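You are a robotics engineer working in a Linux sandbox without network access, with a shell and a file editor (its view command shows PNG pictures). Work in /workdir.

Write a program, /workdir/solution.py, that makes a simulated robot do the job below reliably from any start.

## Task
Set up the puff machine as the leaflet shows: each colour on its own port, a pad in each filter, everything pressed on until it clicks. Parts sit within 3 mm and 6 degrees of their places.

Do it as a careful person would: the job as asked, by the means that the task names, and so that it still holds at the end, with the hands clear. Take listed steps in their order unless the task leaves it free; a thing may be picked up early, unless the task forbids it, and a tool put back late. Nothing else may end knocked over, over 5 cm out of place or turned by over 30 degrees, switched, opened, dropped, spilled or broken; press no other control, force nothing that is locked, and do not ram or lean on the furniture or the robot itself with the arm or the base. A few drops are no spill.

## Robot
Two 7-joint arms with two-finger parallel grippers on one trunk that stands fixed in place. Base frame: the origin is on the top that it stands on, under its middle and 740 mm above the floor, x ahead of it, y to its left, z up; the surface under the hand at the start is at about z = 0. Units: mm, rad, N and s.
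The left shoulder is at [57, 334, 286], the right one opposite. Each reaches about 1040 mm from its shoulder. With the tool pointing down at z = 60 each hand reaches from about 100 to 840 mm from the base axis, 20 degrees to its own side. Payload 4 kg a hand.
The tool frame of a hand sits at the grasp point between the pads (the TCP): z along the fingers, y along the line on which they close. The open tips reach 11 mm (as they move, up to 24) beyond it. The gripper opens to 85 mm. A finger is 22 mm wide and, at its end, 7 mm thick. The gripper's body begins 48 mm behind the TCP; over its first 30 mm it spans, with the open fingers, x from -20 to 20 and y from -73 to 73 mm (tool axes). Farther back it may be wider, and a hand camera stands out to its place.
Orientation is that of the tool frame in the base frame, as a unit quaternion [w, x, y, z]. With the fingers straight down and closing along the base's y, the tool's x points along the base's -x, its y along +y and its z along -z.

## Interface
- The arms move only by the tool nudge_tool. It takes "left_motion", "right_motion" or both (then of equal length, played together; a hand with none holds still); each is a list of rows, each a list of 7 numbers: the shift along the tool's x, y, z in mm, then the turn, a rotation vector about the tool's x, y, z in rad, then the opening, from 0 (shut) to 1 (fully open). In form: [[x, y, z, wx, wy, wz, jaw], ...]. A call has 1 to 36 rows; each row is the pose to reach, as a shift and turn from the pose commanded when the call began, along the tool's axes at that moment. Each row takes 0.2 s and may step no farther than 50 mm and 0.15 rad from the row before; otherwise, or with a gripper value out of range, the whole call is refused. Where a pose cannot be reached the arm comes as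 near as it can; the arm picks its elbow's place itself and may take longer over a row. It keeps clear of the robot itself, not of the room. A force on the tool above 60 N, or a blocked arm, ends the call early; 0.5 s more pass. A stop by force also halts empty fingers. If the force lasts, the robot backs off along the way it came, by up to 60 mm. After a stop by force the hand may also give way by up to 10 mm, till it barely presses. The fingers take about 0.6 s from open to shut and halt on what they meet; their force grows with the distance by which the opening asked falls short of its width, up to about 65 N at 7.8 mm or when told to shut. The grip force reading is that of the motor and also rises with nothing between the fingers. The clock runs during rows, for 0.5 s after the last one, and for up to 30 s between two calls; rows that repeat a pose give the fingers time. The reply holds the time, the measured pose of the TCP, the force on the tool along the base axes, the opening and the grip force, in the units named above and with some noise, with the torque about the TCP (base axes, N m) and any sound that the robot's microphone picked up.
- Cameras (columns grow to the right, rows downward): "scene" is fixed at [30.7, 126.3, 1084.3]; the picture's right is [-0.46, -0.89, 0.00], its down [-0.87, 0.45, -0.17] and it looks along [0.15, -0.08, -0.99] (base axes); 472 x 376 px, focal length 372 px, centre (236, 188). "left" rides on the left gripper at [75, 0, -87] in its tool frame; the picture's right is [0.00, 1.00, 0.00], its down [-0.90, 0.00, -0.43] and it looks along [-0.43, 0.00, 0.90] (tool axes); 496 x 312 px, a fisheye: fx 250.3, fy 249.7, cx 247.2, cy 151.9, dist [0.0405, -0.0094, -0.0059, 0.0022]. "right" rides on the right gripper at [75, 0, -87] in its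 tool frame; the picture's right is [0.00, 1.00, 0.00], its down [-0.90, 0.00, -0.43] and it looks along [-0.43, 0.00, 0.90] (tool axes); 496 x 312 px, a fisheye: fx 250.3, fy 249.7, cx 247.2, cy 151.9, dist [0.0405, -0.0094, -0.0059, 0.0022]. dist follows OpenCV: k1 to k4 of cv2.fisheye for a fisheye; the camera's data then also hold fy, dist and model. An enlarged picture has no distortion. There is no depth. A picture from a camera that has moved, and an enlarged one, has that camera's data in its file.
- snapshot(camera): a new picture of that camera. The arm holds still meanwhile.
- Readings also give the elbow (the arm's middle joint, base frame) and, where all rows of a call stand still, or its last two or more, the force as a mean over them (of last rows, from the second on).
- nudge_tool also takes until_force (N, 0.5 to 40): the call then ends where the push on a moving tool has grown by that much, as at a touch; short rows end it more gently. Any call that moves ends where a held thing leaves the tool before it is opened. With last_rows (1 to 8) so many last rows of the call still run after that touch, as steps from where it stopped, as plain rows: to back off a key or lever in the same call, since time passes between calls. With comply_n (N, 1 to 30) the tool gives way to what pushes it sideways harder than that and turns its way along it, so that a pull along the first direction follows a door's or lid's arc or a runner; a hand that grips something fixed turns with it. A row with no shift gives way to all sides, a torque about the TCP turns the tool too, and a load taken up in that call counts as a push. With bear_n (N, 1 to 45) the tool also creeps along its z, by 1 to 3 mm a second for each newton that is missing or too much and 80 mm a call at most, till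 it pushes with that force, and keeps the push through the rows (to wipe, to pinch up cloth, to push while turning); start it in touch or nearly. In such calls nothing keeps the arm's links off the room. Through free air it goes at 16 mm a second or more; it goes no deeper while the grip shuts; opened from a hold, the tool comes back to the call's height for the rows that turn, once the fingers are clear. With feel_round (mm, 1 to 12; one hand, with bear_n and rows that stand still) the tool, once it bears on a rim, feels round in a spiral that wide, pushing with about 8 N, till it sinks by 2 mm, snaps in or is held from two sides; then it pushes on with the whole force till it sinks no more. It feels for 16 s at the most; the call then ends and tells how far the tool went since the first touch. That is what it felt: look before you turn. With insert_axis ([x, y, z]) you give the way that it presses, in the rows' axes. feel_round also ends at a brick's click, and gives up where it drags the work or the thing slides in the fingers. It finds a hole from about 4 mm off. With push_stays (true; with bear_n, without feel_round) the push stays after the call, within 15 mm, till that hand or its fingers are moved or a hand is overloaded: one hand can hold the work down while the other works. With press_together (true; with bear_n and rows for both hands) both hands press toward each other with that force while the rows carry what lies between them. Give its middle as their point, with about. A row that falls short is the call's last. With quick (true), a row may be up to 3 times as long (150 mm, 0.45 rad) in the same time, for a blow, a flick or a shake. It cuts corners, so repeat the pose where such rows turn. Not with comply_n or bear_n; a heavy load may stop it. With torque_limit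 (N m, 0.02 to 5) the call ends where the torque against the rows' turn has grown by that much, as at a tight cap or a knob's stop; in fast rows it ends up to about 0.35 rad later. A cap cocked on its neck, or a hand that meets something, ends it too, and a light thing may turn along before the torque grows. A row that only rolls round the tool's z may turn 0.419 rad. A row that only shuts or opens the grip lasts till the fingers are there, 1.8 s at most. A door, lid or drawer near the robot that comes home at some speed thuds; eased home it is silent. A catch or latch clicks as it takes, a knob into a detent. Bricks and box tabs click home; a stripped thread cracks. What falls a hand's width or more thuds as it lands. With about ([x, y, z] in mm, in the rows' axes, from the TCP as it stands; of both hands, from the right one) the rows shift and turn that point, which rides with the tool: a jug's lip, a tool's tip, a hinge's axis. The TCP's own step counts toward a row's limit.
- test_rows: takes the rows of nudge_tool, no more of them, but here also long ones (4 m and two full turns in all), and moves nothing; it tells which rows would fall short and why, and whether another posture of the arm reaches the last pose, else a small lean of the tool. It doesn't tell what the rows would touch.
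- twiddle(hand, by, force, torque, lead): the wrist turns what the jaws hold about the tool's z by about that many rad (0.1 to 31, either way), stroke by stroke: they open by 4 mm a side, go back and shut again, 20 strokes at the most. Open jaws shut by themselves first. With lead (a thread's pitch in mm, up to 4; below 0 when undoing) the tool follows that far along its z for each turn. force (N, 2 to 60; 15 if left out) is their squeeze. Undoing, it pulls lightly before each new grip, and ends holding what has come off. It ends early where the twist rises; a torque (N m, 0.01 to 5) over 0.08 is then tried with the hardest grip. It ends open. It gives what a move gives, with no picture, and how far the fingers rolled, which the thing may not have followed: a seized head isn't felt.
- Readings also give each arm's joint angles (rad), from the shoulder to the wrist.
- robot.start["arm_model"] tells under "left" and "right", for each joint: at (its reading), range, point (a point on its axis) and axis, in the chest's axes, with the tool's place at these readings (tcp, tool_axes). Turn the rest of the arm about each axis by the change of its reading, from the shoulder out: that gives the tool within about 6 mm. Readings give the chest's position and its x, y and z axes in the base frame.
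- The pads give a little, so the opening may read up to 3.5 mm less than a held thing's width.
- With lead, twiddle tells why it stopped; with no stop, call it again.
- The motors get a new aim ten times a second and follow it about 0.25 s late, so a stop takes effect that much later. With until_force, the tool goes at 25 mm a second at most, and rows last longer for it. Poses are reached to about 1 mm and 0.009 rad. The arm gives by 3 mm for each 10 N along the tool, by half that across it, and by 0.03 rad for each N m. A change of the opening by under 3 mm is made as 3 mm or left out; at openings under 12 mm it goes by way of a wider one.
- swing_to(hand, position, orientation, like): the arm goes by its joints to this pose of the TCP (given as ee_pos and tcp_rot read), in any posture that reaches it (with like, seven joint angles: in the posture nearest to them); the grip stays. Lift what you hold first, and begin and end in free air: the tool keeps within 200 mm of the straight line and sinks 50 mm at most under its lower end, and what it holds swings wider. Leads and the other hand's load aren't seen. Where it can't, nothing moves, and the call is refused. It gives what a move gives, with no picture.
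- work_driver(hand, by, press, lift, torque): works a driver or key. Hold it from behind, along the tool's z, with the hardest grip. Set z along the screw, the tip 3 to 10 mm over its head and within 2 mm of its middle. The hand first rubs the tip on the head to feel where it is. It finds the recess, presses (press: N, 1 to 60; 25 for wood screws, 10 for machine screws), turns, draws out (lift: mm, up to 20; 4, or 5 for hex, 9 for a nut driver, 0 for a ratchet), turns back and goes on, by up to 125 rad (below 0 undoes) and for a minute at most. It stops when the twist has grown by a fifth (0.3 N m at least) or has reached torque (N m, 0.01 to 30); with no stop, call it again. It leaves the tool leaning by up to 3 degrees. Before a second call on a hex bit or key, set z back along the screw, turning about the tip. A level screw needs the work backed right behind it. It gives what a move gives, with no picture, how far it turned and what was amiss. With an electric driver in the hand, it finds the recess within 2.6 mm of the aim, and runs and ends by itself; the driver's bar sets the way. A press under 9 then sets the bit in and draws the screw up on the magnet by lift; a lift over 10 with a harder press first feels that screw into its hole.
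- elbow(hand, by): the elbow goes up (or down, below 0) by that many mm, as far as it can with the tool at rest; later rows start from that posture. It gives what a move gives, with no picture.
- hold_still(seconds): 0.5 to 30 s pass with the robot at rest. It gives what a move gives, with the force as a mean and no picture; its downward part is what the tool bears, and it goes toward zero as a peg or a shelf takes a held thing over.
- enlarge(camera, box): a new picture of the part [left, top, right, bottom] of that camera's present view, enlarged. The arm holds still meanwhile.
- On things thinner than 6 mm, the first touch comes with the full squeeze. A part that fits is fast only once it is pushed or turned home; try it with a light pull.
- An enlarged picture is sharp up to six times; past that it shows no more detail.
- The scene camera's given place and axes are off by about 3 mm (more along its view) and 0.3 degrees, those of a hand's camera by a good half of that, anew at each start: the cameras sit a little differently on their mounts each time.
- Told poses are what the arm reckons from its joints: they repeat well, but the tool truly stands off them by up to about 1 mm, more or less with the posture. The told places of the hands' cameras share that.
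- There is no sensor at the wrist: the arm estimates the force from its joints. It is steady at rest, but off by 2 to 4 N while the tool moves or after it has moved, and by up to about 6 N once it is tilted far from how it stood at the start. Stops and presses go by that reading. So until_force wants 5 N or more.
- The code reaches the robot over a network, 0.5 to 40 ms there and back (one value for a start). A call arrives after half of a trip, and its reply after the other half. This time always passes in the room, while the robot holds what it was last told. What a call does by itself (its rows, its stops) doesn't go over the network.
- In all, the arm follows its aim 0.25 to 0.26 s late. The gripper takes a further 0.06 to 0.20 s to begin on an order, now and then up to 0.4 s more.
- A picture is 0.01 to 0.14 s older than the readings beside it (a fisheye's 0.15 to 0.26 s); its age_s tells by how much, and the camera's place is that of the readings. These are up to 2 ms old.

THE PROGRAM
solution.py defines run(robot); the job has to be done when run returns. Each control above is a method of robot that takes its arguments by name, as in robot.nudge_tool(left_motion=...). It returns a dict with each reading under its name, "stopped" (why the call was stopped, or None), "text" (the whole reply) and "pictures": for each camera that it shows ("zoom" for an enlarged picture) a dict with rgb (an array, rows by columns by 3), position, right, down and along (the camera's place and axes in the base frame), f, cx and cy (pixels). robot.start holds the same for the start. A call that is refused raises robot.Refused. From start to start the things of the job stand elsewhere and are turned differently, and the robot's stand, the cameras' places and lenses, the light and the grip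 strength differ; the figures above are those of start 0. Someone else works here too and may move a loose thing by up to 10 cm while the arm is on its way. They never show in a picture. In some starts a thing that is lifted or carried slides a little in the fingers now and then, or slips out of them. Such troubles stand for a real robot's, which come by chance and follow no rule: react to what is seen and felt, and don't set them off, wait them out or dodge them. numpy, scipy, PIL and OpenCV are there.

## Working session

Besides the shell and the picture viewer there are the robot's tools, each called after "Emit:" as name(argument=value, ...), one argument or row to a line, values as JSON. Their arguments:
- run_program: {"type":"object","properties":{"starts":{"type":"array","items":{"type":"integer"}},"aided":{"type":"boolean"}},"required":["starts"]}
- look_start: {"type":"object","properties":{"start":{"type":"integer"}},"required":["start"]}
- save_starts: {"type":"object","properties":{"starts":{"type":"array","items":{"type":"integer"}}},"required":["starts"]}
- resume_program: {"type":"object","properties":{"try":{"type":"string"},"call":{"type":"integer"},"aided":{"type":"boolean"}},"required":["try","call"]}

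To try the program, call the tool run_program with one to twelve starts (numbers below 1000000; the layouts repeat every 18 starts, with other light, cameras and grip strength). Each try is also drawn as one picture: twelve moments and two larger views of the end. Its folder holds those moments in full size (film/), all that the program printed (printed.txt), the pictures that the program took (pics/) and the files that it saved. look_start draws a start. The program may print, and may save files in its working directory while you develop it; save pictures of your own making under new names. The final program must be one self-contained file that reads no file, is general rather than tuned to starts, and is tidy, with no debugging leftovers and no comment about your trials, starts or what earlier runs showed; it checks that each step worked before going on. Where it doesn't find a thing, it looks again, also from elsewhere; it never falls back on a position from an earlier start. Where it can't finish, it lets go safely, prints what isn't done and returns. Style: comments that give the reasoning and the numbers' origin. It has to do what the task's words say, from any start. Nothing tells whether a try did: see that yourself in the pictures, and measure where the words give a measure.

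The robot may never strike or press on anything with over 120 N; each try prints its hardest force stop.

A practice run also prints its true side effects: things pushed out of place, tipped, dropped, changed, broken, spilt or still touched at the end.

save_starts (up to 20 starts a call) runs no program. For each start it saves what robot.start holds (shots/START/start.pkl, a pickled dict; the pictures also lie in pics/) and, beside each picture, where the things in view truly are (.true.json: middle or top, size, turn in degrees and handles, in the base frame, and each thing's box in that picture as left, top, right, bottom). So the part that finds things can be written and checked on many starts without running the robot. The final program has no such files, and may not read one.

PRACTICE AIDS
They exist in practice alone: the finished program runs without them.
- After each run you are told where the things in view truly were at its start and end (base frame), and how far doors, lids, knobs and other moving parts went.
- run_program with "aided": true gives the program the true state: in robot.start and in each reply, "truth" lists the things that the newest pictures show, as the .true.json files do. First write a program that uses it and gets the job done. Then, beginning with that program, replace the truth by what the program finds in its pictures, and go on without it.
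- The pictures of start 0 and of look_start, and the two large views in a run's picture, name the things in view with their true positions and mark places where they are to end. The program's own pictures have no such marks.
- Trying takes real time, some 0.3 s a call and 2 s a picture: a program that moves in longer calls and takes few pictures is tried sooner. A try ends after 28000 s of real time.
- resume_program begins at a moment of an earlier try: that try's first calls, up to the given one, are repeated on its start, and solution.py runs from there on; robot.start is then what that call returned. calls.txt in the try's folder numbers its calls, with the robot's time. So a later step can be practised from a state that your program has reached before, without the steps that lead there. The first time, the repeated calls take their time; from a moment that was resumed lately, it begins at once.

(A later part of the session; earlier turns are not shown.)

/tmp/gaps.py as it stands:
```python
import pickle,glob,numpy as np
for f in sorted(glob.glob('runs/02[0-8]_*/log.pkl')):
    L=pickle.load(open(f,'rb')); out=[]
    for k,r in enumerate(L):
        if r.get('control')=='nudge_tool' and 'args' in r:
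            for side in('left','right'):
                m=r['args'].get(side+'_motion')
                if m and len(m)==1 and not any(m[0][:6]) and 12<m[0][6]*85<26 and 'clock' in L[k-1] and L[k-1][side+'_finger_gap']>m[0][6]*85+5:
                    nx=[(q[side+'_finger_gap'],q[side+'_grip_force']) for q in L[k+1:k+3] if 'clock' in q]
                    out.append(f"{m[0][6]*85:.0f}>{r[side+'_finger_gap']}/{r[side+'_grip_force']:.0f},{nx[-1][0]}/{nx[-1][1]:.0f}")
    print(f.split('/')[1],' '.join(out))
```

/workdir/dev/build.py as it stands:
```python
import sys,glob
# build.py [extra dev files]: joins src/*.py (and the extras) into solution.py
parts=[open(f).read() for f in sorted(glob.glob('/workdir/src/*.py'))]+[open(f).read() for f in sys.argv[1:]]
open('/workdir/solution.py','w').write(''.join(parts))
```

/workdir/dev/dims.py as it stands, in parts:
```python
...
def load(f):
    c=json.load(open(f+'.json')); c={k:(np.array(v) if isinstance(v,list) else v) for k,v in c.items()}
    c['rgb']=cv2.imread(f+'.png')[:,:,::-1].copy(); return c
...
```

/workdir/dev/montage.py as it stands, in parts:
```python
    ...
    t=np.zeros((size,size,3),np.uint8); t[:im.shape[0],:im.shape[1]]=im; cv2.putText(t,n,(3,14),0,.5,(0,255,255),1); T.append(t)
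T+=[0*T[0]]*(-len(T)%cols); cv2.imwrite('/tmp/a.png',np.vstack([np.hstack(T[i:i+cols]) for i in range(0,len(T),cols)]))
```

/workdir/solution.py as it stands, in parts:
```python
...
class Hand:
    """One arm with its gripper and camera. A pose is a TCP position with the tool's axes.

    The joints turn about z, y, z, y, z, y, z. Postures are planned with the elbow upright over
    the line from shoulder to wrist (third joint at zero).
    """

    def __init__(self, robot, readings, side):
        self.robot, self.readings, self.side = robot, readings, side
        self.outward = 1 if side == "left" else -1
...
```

```bash
cd /workdir; sed -i 's/02\[0-8\]_/035_/' /tmp/gaps.py; python /tmp/gaps.py; grep -nE "seal|cover|TROUBLE" runs/035_start9001/trace.txt | cut -c1-170; python - <<'E'
import pickle
L=pickle.load(open('/workdir/runs/035_start9001/log.pkl','rb'))
for k,r in enumerate(L):
    for s in('left','right'):
        m=r.get('args',{}).get(s+'_motion')
        if m and len(m)==1 and not any(m[0][:6]) and 12<m[0][6]*85<27: print(k,s,round(m[0][6]*85,1),r[s+'_finger_gap'],r[s+'_grip_force'])
E
```

```text
035_start9001 14>12.7/44,16.0/13 14>15.5/14,15.5/15 23>23.7/14,23.7/13 14>16.0/11,16.0/12
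035_start9013 14>16.5/12,16.5/12 14>16.8/10,16.8/10
6:   red cover q0.89 tilt 0/0 d[-1.2, -0.1, -0.5]
9:   red seal q0.79 tilt 90/90 d[-0.5, 0.4, 0.4]
11:   green cover q0.91 tilt 0/0 d[-0.2, 0.8, -0.5]
13:   green seal q0.92 tilt 90/90 d[-0.4, 0.8, -0.6]
41:  [203] seen red seal q0.81 tilt 85/90 d[-1.4, 0.5, 0.7]
42:  [199] took red seal left slant 75.0 lean 10 gap 16.0 open 35 cost 3.8 foot [-22.1   0.   25.5]
52:  [244] seen red cover q0.85 tilt 0/0 d[-0.7, -0.0, -0.5]
53:  [239] took red cover right slant 14.8 lean 15 gap 51.9 open 68 cost 1.7 foot [-9.2  0.  25.1]
54:  [253] load slant 15.0 foot [-9.8  0.5 25.7] gap 51.9 red cover q0.89 tilt 0/0 d[-0.4, 0.3, -0.6]
60:[239..264] done ('cover', 'red') t 496.3
61:  [270] seen green cover q0.90 tilt 0/0 d[-0.1, 1.0, -0.5]
62:[..275] TROUBLE the fingers shut to 0.0 mm on the green cover
63:[..280] TROUBLE the green cover is no longer where it was
64:  [285] seen green cover q0.88 tilt 0/0 d[-0.5, 0.5, -0.5]
65:  [281] took green cover right slant -45.2 lean 45 gap 51.9 open 68 cost 3.6 foot [13.6  0.  23.5]
66:  [294] load slant -45.5 foot [13.3 -0.3 24.6] gap 51.9 green cover q0.78 tilt 1/1 d[-0.6, 1.3, -0.1]
72:[281..304] done ('cover', 'green') t 564.8
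73:  [309] seen red seal q0.84 tilt 90/90 d[-2.0, 0.7, 0.4]
74:  [304] took red seal left slant 60.1 lean 30 gap 15.5 open 35 cost 4.6 foot [-18.4   0.   31.5]
75:  [318] load slant 59.9 foot [-17.9   0.8  31.6] gap 15.5 red seal q0.55 tilt 0/1 d[-0.1, 0.9, 0.4]
81:[304..339] done ('seal', 'red') t 617.8
82:  [343] seen green seal q0.91 tilt 90/90 d[-1.5, 1.5, -0.6]
83:  [339] took green seal left slant -67.0 lean 13 gap 23.7 open 45 cost 12.7 foot [ -5.7 -12.5  21.7]
84:  [361] seen green seal q0.83 tilt 90/90 d[-2.1, 0.9, 0.4]
85:  [365] seen green seal q0.87 tilt 90/90 d[-2.4, 0.9, 0.4]
86:  [356] took green seal left slant 44.9 lean 45 gap 16.0 open 35 cost 4.8 foot [-12.8   0.   37.4]
87:  [374] load slant 44.4 foot [-12.1   1.7  37.9] gap 16.0 green seal q0.56 tilt 0/1 d[-1.7, 1.3, -0.0]
94:[356..400] done ('seal', 'green') t 710.6
206 left 14.0 12.7 43.6
207 left 17.0 18.1 1.5
208 left 14.0 16.0 12.8
312 left 14.0 15.5 14.5
346 left 23.0 23.7 13.7
368 left 14.0 16.0 11.1
400 right 25.4 25.2 0.1
424 right 25.4 26.0 0.1
428 left 25.4 25.6 0.1
454 left 25.4 26.0 0.0
```

```bash
cd /workdir; python dev/build.py; python -c "import ast;ast.parse(open('solution.py').read())"; awk 'length>120' solution.py; cp solution.py /tmp/final_f.py; grep -nE "print\(" solution.py
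```

```text
2508:                print(f"Trying again: {trouble}.")
2522:                print(f"Not sure that the {top} still sits straight.")
2530:                print(f"At the end {trouble}.")
2537:            print(f"Not done: the {kind} over the {port} port.")
2546:            print(f"Looking round again: {trouble}.")
```

Emit:
run_program(
  starts=[10008,10009,10010,10011,10013,10015,10016,10017,10020,10021,10024,10027],
)

```text
start 10008: the program ran to its end; ended at 703 s after 459 calls; force stops 0; side effects: none; picture: runs/036_start10008/film.png
truly, at the start (base frame, mm): filter pad middle [234.0, 426.0, 7.0], turned 8.0 degrees; filter pad middle [345.0, -349.0, 7.0], turned 5.0 degrees; green filter cup middle [369.0, 257.0, 15.0], turned 35.0 degrees; green filter cover middle [146.0, -19.0, 15.0], turned -99.0 degrees; green seal middle [419.0, -344.0, 10.0], turned 125.0 degrees; green e-cigarette middle [336.0, 433.0, 56.0], turned -87.0 degrees; red filter cup middle [214.0, -291.0, 15.0], turned 24.0 degrees; red filter cover middle [155.0, 64.0, 15.0], turned -119.0 degrees; red seal middle [396.0, 391.0, 9.0], turned -121.0 degrees; red e-cigarette middle [407.0, -178.0, 56.0], turned -94.0 degrees; flow tube middle [404.0, -223.0, 58.0], turned -94.0 degrees; puff machine leaflet middle [631.0, 219.0, 133.0], turned -86.0 degrees; parts block middle [410.0, -134.0, 12.0], turned -94.0 degrees; parts block middle [338.0, 388.0, 12.0], turned -87.0 degrees
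truly, at the end (base frame, mm): filter pad middle [316.0, 92.0, 75.0], turned 36.0 degrees; green filter cup middle [315.0, 178.0, 59.0], turned 33.0 degrees; green filter cover middle [315.0, 178.0, 83.0], turned -108.0 degrees; green seal middle [315.0, 178.0, 101.0], turned -159.0 degrees; green e-cigarette middle [315.0, 178.0, 151.0], turned -91.0 degrees; red filter cup middle [315.0, 92.0, 59.0], turned -38.0 degrees; red filter cover middle [315.0, 92.0, 83.0], turned -123.0 degrees; red seal middle [315.0, 92.0, 101.0], turned 51.0 degrees; red e-cigarette middle [315.0, 92.0, 152.0], turned -55.0 degrees; flow tube middle [315.0, 16.0, 90.0], turned -111.0 degrees
Trying again: the right hand was stopped on its way: stopped in row 6 (right hand): the held thing left the tool; the commanded pose is now the measured one.

start 10009: the program ran to its end; ended at 893 s after 521 calls; force stops 0; side effects: none; picture: runs/036_start10009/film.png
truly, at the start (base frame, mm): filter pad middle [367.0, 121.0, 7.0], turned 73.0 degrees; filter pad middle [381.0, -150.0, 7.0], turned -52.0 degrees; green filter cup middle [262.0, 101.0, 15.0], turned 151.0 degrees; green filter cover middle [154.0, -447.0, 15.0], turned 128.0 degrees; green seal middle [248.0, -354.0, 10.0], turned 156.0 degrees; green e-cigarette middle [300.0, 270.0, 56.0], turned -90.0 degrees; red filter cup middle [367.0, -194.0, 15.0], turned 25.0 degrees; red filter cover middle [158.0, -12.0, 15.0], turned 11.0 degrees; red seal middle [361.0, 112.0, 23.0], turned 179.0 degrees; red e-cigarette middle [289.0, -392.0, 56.0], turned -92.0 degrees; flow tube middle [287.0, -437.0, 58.0], turned -92.0 degrees; puff machine leaflet middle [584.0, -68.0, 133.0], turned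 -82.0 degrees; parts block middle [290.0, -347.0, 12.0], turned -92.0 degrees; parts block middle [300.0, 225.0, 12.0], turned -90.0 degrees
truly, at the end (base frame, mm): filter pad middle [265.0, 28.0, 75.0], turned 105.0 degrees; filter pad middle [265.0, -58.0, 75.0], turned -73.0 degrees; green filter cup middle [265.0, 28.0, 59.0], turned 97.0 degrees; green filter cover middle [265.0, 28.0, 83.0], turned 136.0 degrees; green seal middle [265.0, 28.0, 101.0], turned 40.0 degrees; green e-cigarette middle [264.0, 28.0, 151.0], turned -88.0 degrees; red filter cup middle [265.0, -58.0, 59.0], turned 54.0 degrees; red filter cover middle [265.0, -58.0, 83.0], turned 0.0 degrees; red seal middle [265.0, -58.0, 101.0], turned 40.0 degrees; red e-cigarette middle [265.0, -58.0, 151.0], turned -98.0 degrees; flow tube middle [265.0, -134.0, 90.0], turned -106.0 degrees; puff machine leaflet middle [584.0, -68.0, 133.0], turned -82.0 degrees

start 10010: the program ran to its end; ended at 844 s after 542 calls; force stops 0; side effects: none; picture: runs/036_start10010/film.png
truly, at the start (base frame, mm): filter pad middle [810.0, 112.0, 7.0], turned 59.0 degrees; filter pad middle [196.0, 82.0, 7.0], turned 126.0 degrees; green filter cup middle [722.0, -94.0, 15.0], turned 15.0 degrees; green filter cover middle [532.0, 208.0, 15.0], turned -65.0 degrees; green seal middle [596.0, -22.0, 9.0], turned 82.0 degrees; green e-cigarette middle [910.0, 7.0, 56.0], turned 174.0 degrees; red filter cup middle [646.0, 109.0, 15.0], turned 165.0 degrees; red filter cover middle [916.0, -159.0, 15.0], turned 156.0 degrees; red seal middle [706.0, 56.0, 9.0], turned 43.0 degrees; red e-cigarette middle [209.0, -109.0, 56.0], turned -155.0 degrees; flow tube middle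 [168.0, -128.0, 58.0], turned -155.0 degrees; puff machine leaflet middle [602.0, -278.0, 133.0], turned 169.0 degrees; parts block middle [249.0, -90.0, 12.0], turned -155.0 degrees
truly, at the end (base frame, mm): filter pad middle [628.0, 34.0, 75.0], turned 25.0 degrees; filter pad middle [542.0, 35.0, 75.0], turned 56.0 degrees; green filter cup middle [628.0, 35.0, 59.0], turned 20.0 degrees; green filter cover middle [628.0, 34.0, 83.0], turned -70.0 degrees; green seal middle [628.0, 34.0, 101.0], turned 142.0 degrees; green e-cigarette middle [628.0, 34.0, 151.0], turned -169.0 degrees; red filter cup middle [542.0, 35.0, 59.0], turned -78.0 degrees; red filter cover middle [542.0, 35.0, 83.0], turned 131.0 degrees; red seal middle [542.0, 35.0, 101.0], turned -94.0 degrees; red e-cigarette middle [542.0, 35.0, 152.0], turned -151.0 degrees; flow tube middle [466.0, 35.0, 90.0], turned -108.0 degrees
Trying again: the fingers shut to 0.0 mm on the red cup.
Trying again: the red cup is no longer where it was.

start 10011: the program ran to its end; ended at 809 s after 506 calls; force stops 0; side effects: none; picture: runs/036_start10011/film.png
truly, at the start (base frame, mm): filter pad middle [508.0, 16.0, 7.0], turned 128.0 degrees; filter pad middle [211.0, -300.0, 7.0], turned 155.0 degrees; green filter cup middle [516.0, 65.0, 15.0], turned 172.0 degrees; green filter cover middle [465.0, -137.0, 15.0], turned -27.0 degrees; green seal middle [420.0, -368.0, 10.0], turned 90.0 degrees; green e-cigarette middle [274.0, 344.0, 56.0], turned -69.0 degrees; red filter cup middle [474.0, -30.0, 15.0], turned -39.0 degrees; red filter cover middle [219.0, -57.0, 15.0], turned -161.0 degrees; red seal middle [283.0, 428.0, 9.0], turned 29.0 degrees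; red e-cigarette middle [342.0, -364.0, 56.0], turned -96.0 degrees; flow tube middle [337.0, -409.0, 58.0], turned -96.0 degrees; parts block middle [348.0, -320.0, 12.0], turned -96.0 degrees; puff machine leaflet middle [659.0, -39.0, 133.0], turned -90.0 degrees; parts block middle [290.0, 302.0, 12.0], turned -69.0 degrees
truly, at the end (base frame, mm): filter pad middle [314.0, 78.0, 75.0], turned 103.0 degrees; green filter cup middle [315.0, 78.0, 59.0], turned -168.0 degrees; green filter cover middle [315.0, 78.0, 83.0], turned -36.0 degrees; green seal middle [315.0, 78.0, 102.0], turned -159.0 degrees; green e-cigarette middle [315.0, 78.0, 152.0], turned -63.0 degrees; red filter cup middle [315.0, -8.0, 59.0], turned -44.0 degrees; red filter cover middle [315.0, -8.0, 83.0], turned 179.0 degrees; red seal middle [315.0, -8.0, 101.0], turned 47.0 degrees; red e-cigarette middle [315.0, -8.0, 151.0], turned -102.0 degrees; flow tube middle [315.0, -84.0, 90.0], turned -79.0 degrees
Trying again: the left hand was stopped on its way: stopped in row 5 (left hand): the held thing left the tool; the commanded pose is now the measured one.
Trying again: the pad is no longer where it was.
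Trying again: the pad is no longer where it was.
Trying again: the fingers shut to 0.0 mm on the green cover.
Trying again: the green cover is no longer where it was.

start 10013: the program ran to its end; ended at 704 s after 440 calls; force stops 0; side effects: none; picture: runs/036_start10013/film.png
truly, at the start (base frame, mm): filter pad middle [112.0, 200.0, 7.0], turned 67.0 degrees; filter pad middle [184.0, -181.0, 7.0], turned 121.0 degrees; green filter cup middle [435.0, -23.0, 15.0], turned 33.0 degrees; green filter cover middle [437.0, 99.0, 15.0], turned 138.0 degrees; green seal middle [324.0, -67.0, 9.0], turned -49.0 degrees; green e-cigarette middle [331.0, 403.0, 56.0], turned -98.0 degrees; red filter cup middle [232.0, -46.0, 15.0], turned -169.0 degrees; red filter cover middle [440.0, 310.0, 15.0], turned -153.0 degrees; red seal middle [171.0, 192.0, 9.0], turned 0.0 degrees; red e-cigarette middle [292.0, -265.0, 56.0], turned -82.0 degrees; flow tube middle [298.0, -310.0, 58.0], turned -82.0 degrees; puff machine leaflet middle [611.0, 167.0, 133.0], turned -83.0 degrees; parts block middle [285.0, -221.0, 12.0], turned -82.0 degrees; parts block middle [325.0, 359.0, 12.0], turned -98.0 degrees
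truly, at the end (base frame, mm): filter pad middle [314.0, 179.0, 75.0], turned 32.0 degrees; filter pad middle [316.0, 92.0, 75.0], turned 123.0 degrees; green filter cup middle [315.0, 178.0, 59.0], turned 38.0 degrees; green filter cover middle [315.0, 178.0, 83.0], turned 164.0 degrees; green seal middle [315.0, 178.0, 101.0], turned -91.0 degrees; green e-cigarette middle [315.0, 178.0, 151.0], turned -92.0 degrees; red filter cup middle [315.0, 92.0, 59.0], turned -159.0 degrees; red filter cover middle [315.0, 92.0, 83.0], turned -157.0 degrees; red seal middle [316.0, 92.0, 101.0], turned -23.0 degrees; red e-cigarette middle [315.0, 92.0, 151.0], turned -103.0 degrees; flow tube middle [315.0, 16.0, 90.0], turned -32.0 degrees

start 10015: the program ran to its end; ended at 1020 s after 596 calls; force stops 0; side effects: none; picture: runs/036_start10015/film.png
truly, at the start (base frame, mm): filter pad middle [229.0, 361.0, 7.0], turned -77.0 degrees; filter pad middle [128.0, -36.0, 7.0], turned 71.0 degrees; green filter cup middle [196.0, 132.0, 15.0], turned 153.0 degrees; green filter cover middle [430.0, 24.0, 15.0], turned -15.0 degrees; green seal middle [216.0, -114.0, 10.0], turned -123.0 degrees; green e-cigarette middle [480.0, 328.0, 56.0], turned -109.0 degrees; red filter cup middle [488.0, -162.0, 15.0], turned 41.0 degrees; red filter cover middle [428.0, 107.0, 15.0], turned -121.0 degrees; red seal middle [168.0, 57.0, 9.0], turned 17.0 degrees; red e-cigarette middle [424.0, -190.0, 56.0], turned -94.0 degrees; flow tube middle [420.0, -235.0, 58.0], turned -94.0 degrees; parts block middle [466.0, 286.0, 12.0], turned -109.0 degrees; parts block middle [427.0, -145.0, 12.0], turned -94.0 degrees; puff machine leaflet middle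 [665.0, 58.0, 133.0], turned -89.0 degrees
truly, at the end (base frame, mm): filter pad middle [315.0, 78.0, 75.0], turned 22.0 degrees; green filter cup middle [315.0, 78.0, 59.0], turned 123.0 degrees; green filter cover middle [315.0, 78.0, 83.0], turned 10.0 degrees; green seal middle [315.0, 78.0, 101.0], turned -45.0 degrees; green e-cigarette middle [315.0, 78.0, 151.0], turned -113.0 degrees; red filter cup middle [315.0, -8.0, 59.0], turned 21.0 degrees; red filter cover middle [315.0, -8.0, 83.0], turned -151.0 degrees; red seal middle [315.0, -8.0, 101.0], turned -9.0 degrees; red e-cigarette middle [315.0, -8.0, 151.0], turned -35.0 degrees; flow tube middle [315.0, -84.0, 90.0], turned -109.0 degrees
Trying again: seen from close by, the red cup has no room for the left hand.
Trying again: the pad is no longer where it was.
Trying again: the green cup is no longer where it was.
Trying again: the fingers shut to 36.3 mm on the pad.
Trying again: the pad is no longer where it was.

start 10016: the program ran to its end; ended at 795 s after 482 calls; force stops 0; side effects: none; picture: runs/036_start10016/film.png
truly, at the start (base frame, mm): filter pad middle [126.0, 160.0, 7.0], turned 164.0 degrees; filter pad middle [355.0, -408.0, 7.0], turned -151.0 degrees; green filter cup middle [246.0, 319.0, 15.0], turned 51.0 degrees; green filter cover middle [96.0, -450.0, 15.0], turned 120.0 degrees; green seal middle [217.0, -297.0, 9.0], turned 18.0 degrees; green e-cigarette middle [347.0, 244.0, 56.0], turned -92.0 degrees; red filter cup middle [357.0, -512.0, 15.0], turned -1.0 degrees; red filter cover middle [160.0, -10.0, 15.0], turned -139.0 degrees; red seal middle [420.0, -16.0, 9.0], turned 7.0 degrees; red e-cigarette middle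 [243.0, -350.0, 56.0], turned -103.0 degrees; flow tube middle [233.0, -394.0, 58.0], turned -103.0 degrees; puff machine leaflet middle [584.0, -12.0, 133.0], turned -99.0 degrees; parts block middle [253.0, -306.0, 12.0], turned -103.0 degrees; parts block middle [346.0, 199.0, 12.0], turned -92.0 degrees
truly, at the end (base frame, mm): filter pad middle [316.0, -58.0, 75.0], turned 94.0 degrees; filter pad middle [316.0, 28.0, 75.0], turned -161.0 degrees; green filter cup middle [315.0, 28.0, 59.0], turned 62.0 degrees; green filter cover middle [315.0, 28.0, 83.0], turned 140.0 degrees; green seal middle [315.0, 28.0, 101.0], turned 62.0 degrees; green e-cigarette middle [315.0, 28.0, 151.0], turned -93.0 degrees; red filter cup middle [315.0, -58.0, 59.0], turned -16.0 degrees; red filter cover middle [315.0, -58.0, 83.0], turned -134.0 degrees; red seal middle [315.0, -58.0, 101.0], turned -68.0 degrees; red e-cigarette middle [315.0, -58.0, 151.0], turned -109.0 degrees; flow tube middle [315.0, -134.0, 90.0], turned -113.0 degrees
Trying again: the fingers met something on their way to the green seal.

start 10017: the program ran to its end; ended at 828 s after 522 calls; force stops 0; side effects: none; picture: runs/036_start10017/film.png
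truly, at the start (base frame, mm): filter pad middle [172.0, 318.0, 7.0], turned -110.0 degrees; filter pad middle [478.0, -293.0, 7.0], turned 164.0 degrees; green filter cup middle [267.0, 276.0, 15.0], turned -164.0 degrees; green filter cover middle [167.0, -163.0, 15.0], turned 8.0 degrees; green seal middle [193.0, -314.0, 10.0], turned -12.0 degrees; green e-cigarette middle [382.0, 299.0, 56.0], turned -91.0 degrees; red filter cup middle [158.0, 58.0, 15.0], turned -159.0 degrees; red filter cover middle [266.0, 184.0, 15.0], turned -2.0 degrees; red seal middle [183.0, 213.0, 9.0], turned -27.0 degrees; red e-cigarette middle [302.0, -342.0, 56.0], turned -97.0 degrees; flow tube middle [297.0, -387.0, 58.0], turned -97.0 degrees; puff machine leaflet middle [552.0, 72.0, 133.0], turned -98.0 degrees; parts block middle [380.0, 254.0, 12.0], turned -91.0 degrees; parts block middle [308.0, -298.0, 12.0], turned -97.0 degrees
truly, at the end (base frame, mm): green filter cup middle [315.0, 78.0, 59.0], turned -169.0 degrees; green filter cover middle [315.0, 78.0, 83.0], turned 74.0 degrees; green seal middle [315.0, 78.0, 101.0], turned 45.0 degrees; green e-cigarette middle [315.0, 78.0, 151.0], turned -169.0 degrees; red filter cup middle [315.0, -8.0, 59.0], turned -154.0 degrees; red filter cover middle [315.0, -8.0, 83.0], turned -47.0 degrees; red seal middle [315.0, -8.0, 101.0], turned 55.0 degrees; red e-cigarette middle [315.0, -8.0, 151.0], turned -99.0 degrees; flow tube middle [315.0, -84.0, 90.0], turned -115.0 degrees
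Trying again: the red seal met something over its socket.
Trying again: lifting the red seal was stopped: stopped in row 4 (right hand): the held thing left the tool; the commanded pose is now the measured one.

start 10020: the program ran to its end; ended at 780 s after 497 calls; force stops 0; side effects: none; picture: runs/036_start10020/film.png
truly, at the start (base frame, mm): filter pad middle [157.0, 115.0, 7.0], turned -98.0 degrees; filter pad middle [287.0, -486.0, 7.0], turned 86.0 degrees; green filter cup middle [408.0, 2.0, 15.0], turned 90.0 degrees; green filter cover middle [277.0, -408.0, 15.0], turned 50.0 degrees; green seal middle [152.0, -323.0, 10.0], turned -28.0 degrees; green e-cigarette middle [290.0, 330.0, 56.0], turned -106.0 degrees; red filter cup middle [157.0, 45.0, 15.0], turned 111.0 degrees; red filter cover middle [406.0, 281.0, 15.0], turned 89.0 degrees; red seal middle [389.0, 132.0, 9.0], turned 173.0 degrees; red e-cigarette middle [431.0, -302.0, 56.0], turned -69.0 degrees; flow tube middle [448.0, -344.0, 58.0], turned -69.0 degrees; parts block middle [415.0, -260.0, 12.0], turned -69.0 degrees; puff machine leaflet middle [600.0, 21.0, 133.0], turned -91.0 degrees; parts block middle [277.0, 287.0, 12.0], turned -106.0 degrees
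truly, at the end (base frame, mm): filter pad middle [315.0, -8.0, 75.0], turned -99.0 degrees; green filter cup middle [315.0, 78.0, 59.0], turned 117.0 degrees; green filter cover middle [315.0, 78.0, 83.0], turned 30.0 degrees; green seal middle [315.0, 78.0, 101.0], turned -101.0 degrees; green e-cigarette middle [314.0, 78.0, 151.0], turned -105.0 degrees; red filter cup middle [315.0, -8.0, 59.0], turned 111.0 degrees; red filter cover middle [315.0, -8.0, 83.0], turned 89.0 degrees; red seal middle [315.0, -8.0, 101.0], turned -52.0 degrees; red e-cigarette middle [315.0, -8.0, 151.0], turned -65.0 degrees; flow tube middle [315.0, -84.0, 90.0], turned -70.0 degrees
Trying again: the fingers shut to 36.3 mm on the pad.
Trying again: the pad is no longer where it was.

start 10021: the program ran to its end; ended at 652 s after 427 calls; force stops 0; side effects: none; picture: runs/036_start10021/film.png
truly, at the start (base frame, mm): filter pad middle [137.0, 173.0, 7.0], turned 162.0 degrees; filter pad middle [489.0, -414.0, 7.0], turned -108.0 degrees; green filter cup middle [410.0, -204.0, 15.0], turned -131.0 degrees; green filter cover middle [139.0, -409.0, 15.0], turned -141.0 degrees; green seal middle [196.0, -616.0, 10.0], turned 28.0 degrees; green e-cigarette middle [403.0, 89.0, 56.0], turned -119.0 degrees; red filter cup middle [207.0, -248.0, 15.0], turned 1.0 degrees; red filter cover middle [148.0, -133.0, 15.0], turned 98.0 degrees; red seal middle [137.0, 135.0, 9.0], turned -109.0 degrees; red e-cigarette middle [343.0, -531.0, 56.0], turned -94.0 degrees; flow tube middle [339.0, -576.0, 58.0], turned -94.0 degrees; parts block middle [346.0, -486.0, 12.0], turned -94.0 degrees; puff machine leaflet middle [599.0, -137.0, 133.0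], turned -84.0 degrees; parts block middle [382.0, 49.0, 12.0], turned -119.0 degrees
truly, at the end (base frame, mm): filter pad middle [315.0, -122.0, 75.0], turned 161.0 degrees; filter pad middle [315.0, -208.0, 75.0], turned -38.0 degrees; green filter cup middle [315.0, -122.0, 59.0], turned -156.0 degrees; green filter cover middle [315.0, -122.0, 83.0], turned -157.0 degrees; green seal middle [315.0, -122.0, 101.0], turned -19.0 degrees; green e-cigarette middle [315.0, -122.0, 151.0], turned -93.0 degrees; red filter cup middle [315.0, -208.0, 59.0], turned 15.0 degrees; red filter cover middle [315.0, -208.0, 83.0], turned 133.0 degrees; red seal middle [315.0, -208.0, 101.0], turned 63.0 degrees; red e-cigarette middle [315.0, -208.0, 152.0], turned 24.0 degrees; flow tube middle [315.0, -284.0, 90.0], turned -54.0 degrees

start 10024: the program ran to its end; ended at 928 s after 578 calls; force stops 0; side effects: none; picture: runs/036_start10024/film.png
truly, at the start (base frame, mm): filter pad middle [787.0, 249.0, 7.0], turned -45.0 degrees; filter pad middle [268.0, -30.0, 7.0], turned -47.0 degrees; green filter cup middle [571.0, 167.0, 15.0], turned 174.0 degrees; green filter cover middle [388.0, 149.0, 15.0], turned 9.0 degrees; green seal middle [422.0, 67.0, 9.0], turned 18.0 degrees; green e-cigarette middle [872.0, 13.0, 56.0], turned -176.0 degrees; red filter cup middle [490.0, -44.0, 15.0], turned 119.0 degrees; red filter cover middle [636.0, -39.0, 15.0], turned 28.0 degrees; red seal middle [895.0, 126.0, 9.0], turned 49.0 degrees; red e-cigarette middle [282.0, -144.0, 56.0], turned -171.0 degrees; flow tube middle [237.0, -151.0, 58.0], turned -171.0 degrees; parts block middle [326.0, -137.0, 12.0], turned -171.0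 degrees; puff machine leaflet middle [686.0, -269.0, 133.0], turned 179.0 degrees
truly, at the end (base frame, mm): green filter cup middle [628.0, 35.0, 59.0], turned -172.0 degrees; green filter cover middle [628.0, 35.0, 83.0], turned -42.0 degrees; green seal middle [628.0, 35.0, 101.0], turned -147.0 degrees; green e-cigarette middle [628.0, 34.0, 151.0], turned -170.0 degrees; red filter cup middle [542.0, 35.0, 59.0], turned 104.0 degrees; red filter cover middle [542.0, 35.0, 83.0], turned 67.0 degrees; red seal middle [542.0, 35.0, 101.0], turned -78.0 degrees; red e-cigarette middle [542.0, 35.0, 151.0], turned -127.0 degrees; flow tube middle [466.0, 35.0, 90.0], turned 179.0 degrees; puff machine leaflet middle [686.0, -269.0, 133.0], turned 179.0 degrees; parts block middle [326.0, -139.0, 12.0], turned -171.0 degrees
Trying again: lifting the green seal was stopped: stopped in row 4 (right hand): the held thing left the tool; the commanded pose is now the measured one.
Trying again: the fingers shut to 13.7 mm on the green seal.
Trying again: the green seal is no longer where it was.
Trying again: the left hand was stopped on its way: stopped in row 9 (left hand): the held thing left the tool; the commanded pose is now the measured one.

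start 10027: the program ran to its end; ended at 884 s after 520 calls; force stops 0; side effects: none; picture: runs/036_start10027/film.png
truly, at the start (base frame, mm): filter pad middle [367.0, 121.0, 7.0], turned 73.0 degrees; filter pad middle [381.0, -150.0, 7.0], turned -52.0 degrees; green filter cup middle [262.0, 101.0, 15.0], turned 151.0 degrees; green filter cover middle [155.0, -447.0, 15.0], turned 128.0 degrees; green seal middle [248.0, -354.0, 10.0], turned 156.0 degrees; green e-cigarette middle [300.0, 270.0, 56.0], turned -90.0 degrees; red filter cup middle [367.0, -194.0, 15.0], turned 25.0 degrees; red filter cover middle [158.0, -12.0, 15.0], turned 11.0 degrees; red seal middle [361.0, 112.0, 23.0], turned 179.0 degrees; red e-cigarette middle [289.0, -392.0, 56.0], turned -92.0 degrees; flow tube middle [287.0, -437.0, 58.0], turned -92.0 degrees; puff machine leaflet middle [584.0, -68.0, 133.0], turned -82.0 degrees; parts block middle [290.0, -347.0, 12.0], turned -92.0 degrees; parts block middle [300.0, 225.0, 12.0], turned -90.0 degrees
truly, at the end (base frame, mm): filter pad middle [265.0, 27.0, 75.0], turned 98.0 degrees; filter pad middle [265.0, -58.0, 75.0], turned -81.0 degrees; green filter cup middle [265.0, 28.0, 59.0], turned 90.0 degrees; green filter cover middle [265.0, 28.0, 83.0], turned 163.0 degrees; green seal middle [266.0, 28.0, 101.0], turned 37.0 degrees; green e-cigarette middle [266.0, 28.0, 152.0], turned -87.0 degrees; red filter cup middle [265.0, -58.0, 59.0], turned -15.0 degrees; red filter cover middle [265.0, -58.0, 83.0], turned -4.0 degrees; red seal middle [265.0, -58.0, 101.0], turned 36.0 degrees; red e-cigarette middle [265.0, -58.0, 151.0], turned -98.0 degrees; flow tube middle [265.0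, -134.0, 90.0], turned -104.0 degrees; puff machine leaflet middle [584.0, -68.0, 133.0], turned -82.0 degrees
Trying again: the fingers shut to 0.0 mm on the green cover.
Trying again: the green cover is no longer where it was.
```

```bash
cd /workdir; cmp solution.py /tmp/final_f.py && cmp solution.py runs/036_start10008/solution.py && echo same; for s in 10008 10011 10015 10017 10020 10024; do echo $s $(ls runs/036_start$s/pics | grep -c png) $(ls runs/036_start$s/film | tr '\n' ' '); done; cat > /tmp/padlook.py <<'E'
# for each try: the last enlarged pictures that show a white disc inside a red / green ring at pad height
import sys,glob,json,cv2,numpy as np
ports={10008:((315,92),(315,178)),10011:((315,-8),(315,78)),10015:((315,-8),(315,78)),10017:((315,-8),(315,78)),10020:((315,-8),(315,78)),10024:((542,35),(628,35))}
rows=[]
for s,pp in ports.items():
    row=[]
    for xy in pp:
        best=None
        for f in sorted(glob.glob(f'/workdir/runs/036_start{s}/pics/*_zoom.png')):
            p=json.load(open(f[:-3]+'json')); im=cv2.imread(f)
            a=np.linspace(0,6.28,24); P=np.c_[xy[0]+14*np.cos(a),xy[1]+14*np.sin(a),82+0*a]-p['position']
            z=P@p['along']; u=(P@p['right']/z*p['f']+p['cx']).astype(int); v=(P@p['down']/z*p['f']+p['cy']).astype(int)
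            if z.min()<0 or u.min()<0 or v.min()<0 or u.max()>=im.shape[1] or v.max()>=im.shape[0]: continue
            c=im[v,u].astype(float); white=((c.min(1)/(c.max(1)+1)>0.72)&(c.mean(1)>70)).mean()
            if white>0.75: best=(f,im)
        f,im=best; k=300/max(im.shape[:2]); im=cv2.resize(im,None,fx=k,fy=k,interpolation=cv2.INTER_AREA)
        t=np.zeros((300,300,3),np.uint8); t[:im.shape[0],:im.shape[1]]=im; cv2.putText(t,f"{s} {f.split('/')[-1][:3]}",(3,14),0,.5,(0,255,255),1); row.append(t)
    rows.append(np.hstack(row))
cv2.imwrite('/tmp/a.png',np.vstack([np.hstack(rows[i:i+2]) for i in (0,2,4)]))
E
python /tmp/padlook.py
```

```text
same
10008 72 00_0s.png 01_22s.png 02_53s.png 03_91s.png 04_120s.png 05_152s.png 06_229s.png 07_285s.png 08_354s.png 09_439s.png 10_572s.png 11_703s.png
10011 80 00_0s.png 01_26s.png 02_78s.png 03_101s.png 04_132s.png 05_190s.png 06_249s.png 07_346s.png 08_432s.png 09_540s.png 10_740s.png 11_809s.png
10015 106 00_0s.png 01_38s.png 02_63s.png 03_112s.png 04_160s.png 05_248s.png 06_314s.png 07_452s.png 08_625s.png 09_820s.png 10_913s.png 11_1020s.png
10017 79 00_0s.png 01_25s.png 02_59s.png 03_98s.png 04_146s.png 05_188s.png 06_281s.png 07_348s.png 08_479s.png 09_593s.png 10_773s.png 11_828s.png
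10020 76 00_0s.png 01_24s.png 02_64s.png 03_95s.png 04_125s.png 05_181s.png 06_243s.png 07_339s.png 08_422s.png 09_523s.png 10_728s.png 11_780s.png
10024 94 00_0s.png 01_39s.png 02_64s.png 03_109s.png 04_138s.png 05_208s.png 06_268s.png 07_397s.png 08_494s.png 09_679s.png 10_796s.png 11_928s.png
```

View /tmp/a.png

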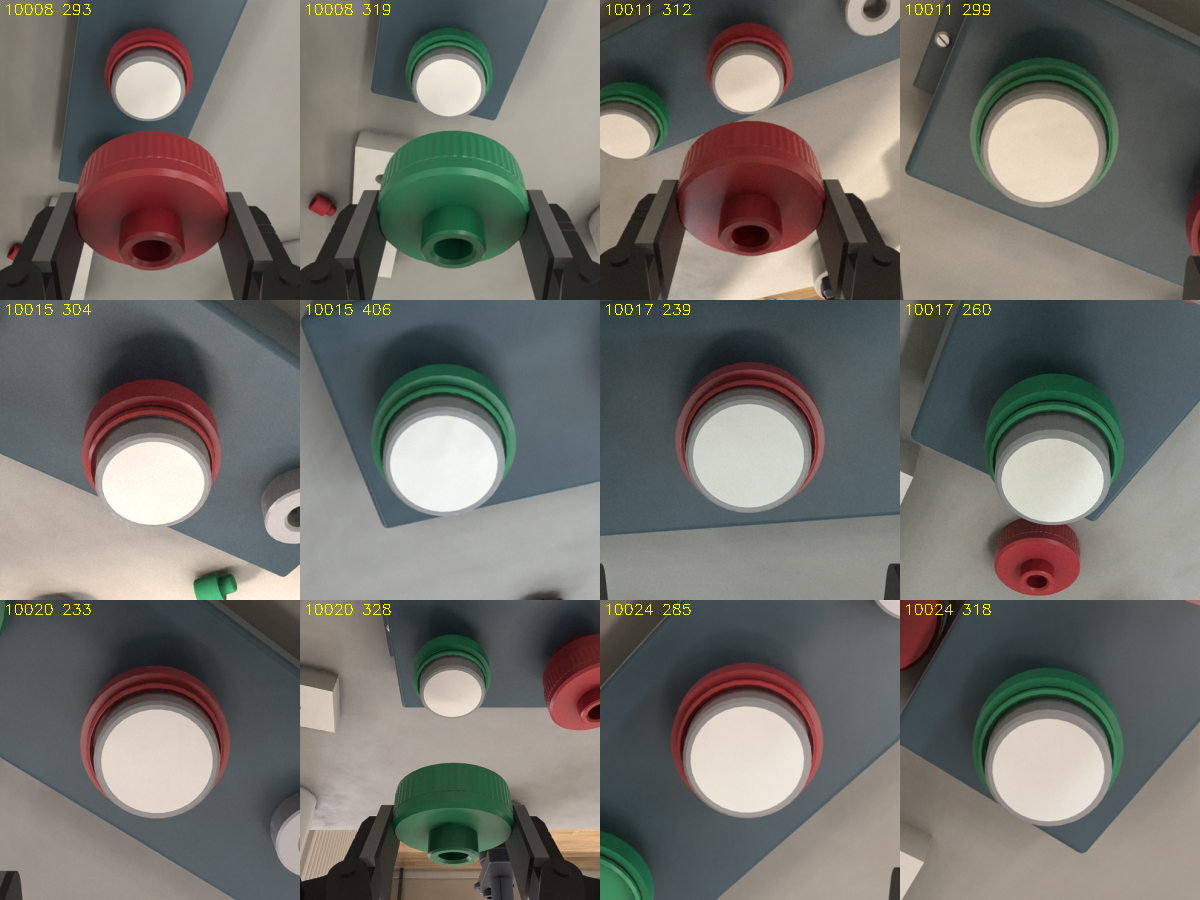

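View /workdir/runs/036_start10017/film.png

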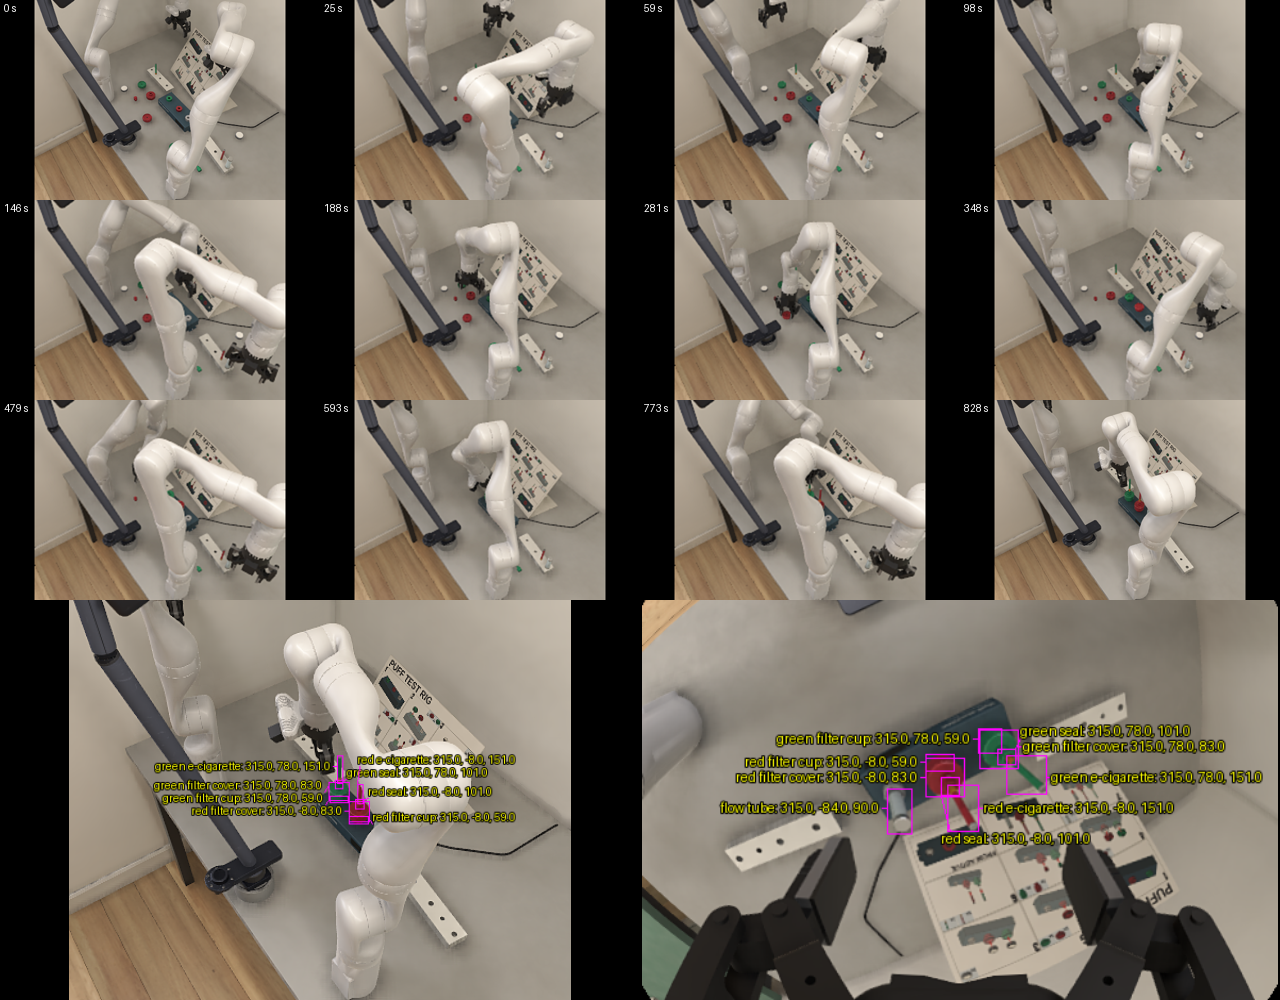

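```bash
cd /workdir; grep -nEi "open\(|pickle|truth|imwrite|imread|trial|earlier|layout|start [0-9]|starts|debug|todo|\bruns?\b" solution.py; python -m pyflakes solution.py 2>&1 | head; python - <<'E'
import ast,re
s=open('/workdir/solution.py').read(); t=ast.parse(s)
names=[n.name for n in ast.walk(t) if isinstance(n,(ast.FunctionDef,ast.ClassDef))]+[x.id for n in t.body if isinstance(n,ast.Assign) for y in n.targets for x in ast.walk(y) if isinstance(x,ast.Name)]
print('unused:',[n for n in names if len(re.findall(r'\b'+n+r'\b',s))<2])
E
python -c "print([n%18 for n in (11002,11004,11008,11009,11012,11013,11015,11017,11024,11032,11014,11018)])"
```

```text
392:        heard = " ".join(line for line in reply["text"].splitlines() if line.startswith("heard"))
958:    """Fits again from other starts: a disc seen nearly along its axis looks much alike in several
962:            starts = [thing.put(thing.at(slide), thing.axis) for slide in (0, -4, 4, -8, 8, -12, 12, -16, 16)]
967:            starts = [thing.turned(axis) for axis in axes]
969:                    for start in starts), key=lambda each: each.quality)
1178:        # The line that runs through most of the colour, of all and of those that lie level.
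1401:        # The next move starts best with an upright elbow, but a swing would loosen the hold on a load.
1490:            # A hand starts at its roll joint's limit, at either end of the range.
1828:    wall: tuple         # from and to which height that wall runs
2190:            starts = [held.put(held.at(anchor) - slide * EZ - anchor * axis, axis) for slide in (0, 4, 8, 12, -4)
2193:                         for start in starts), key=match)
2540:def run(robot):
python3.13: No module named pyflakes
unused: ['run', '__str__']
[4, 6, 10, 11, 14, 15, 17, 1, 8, 16, 16, 2]
```

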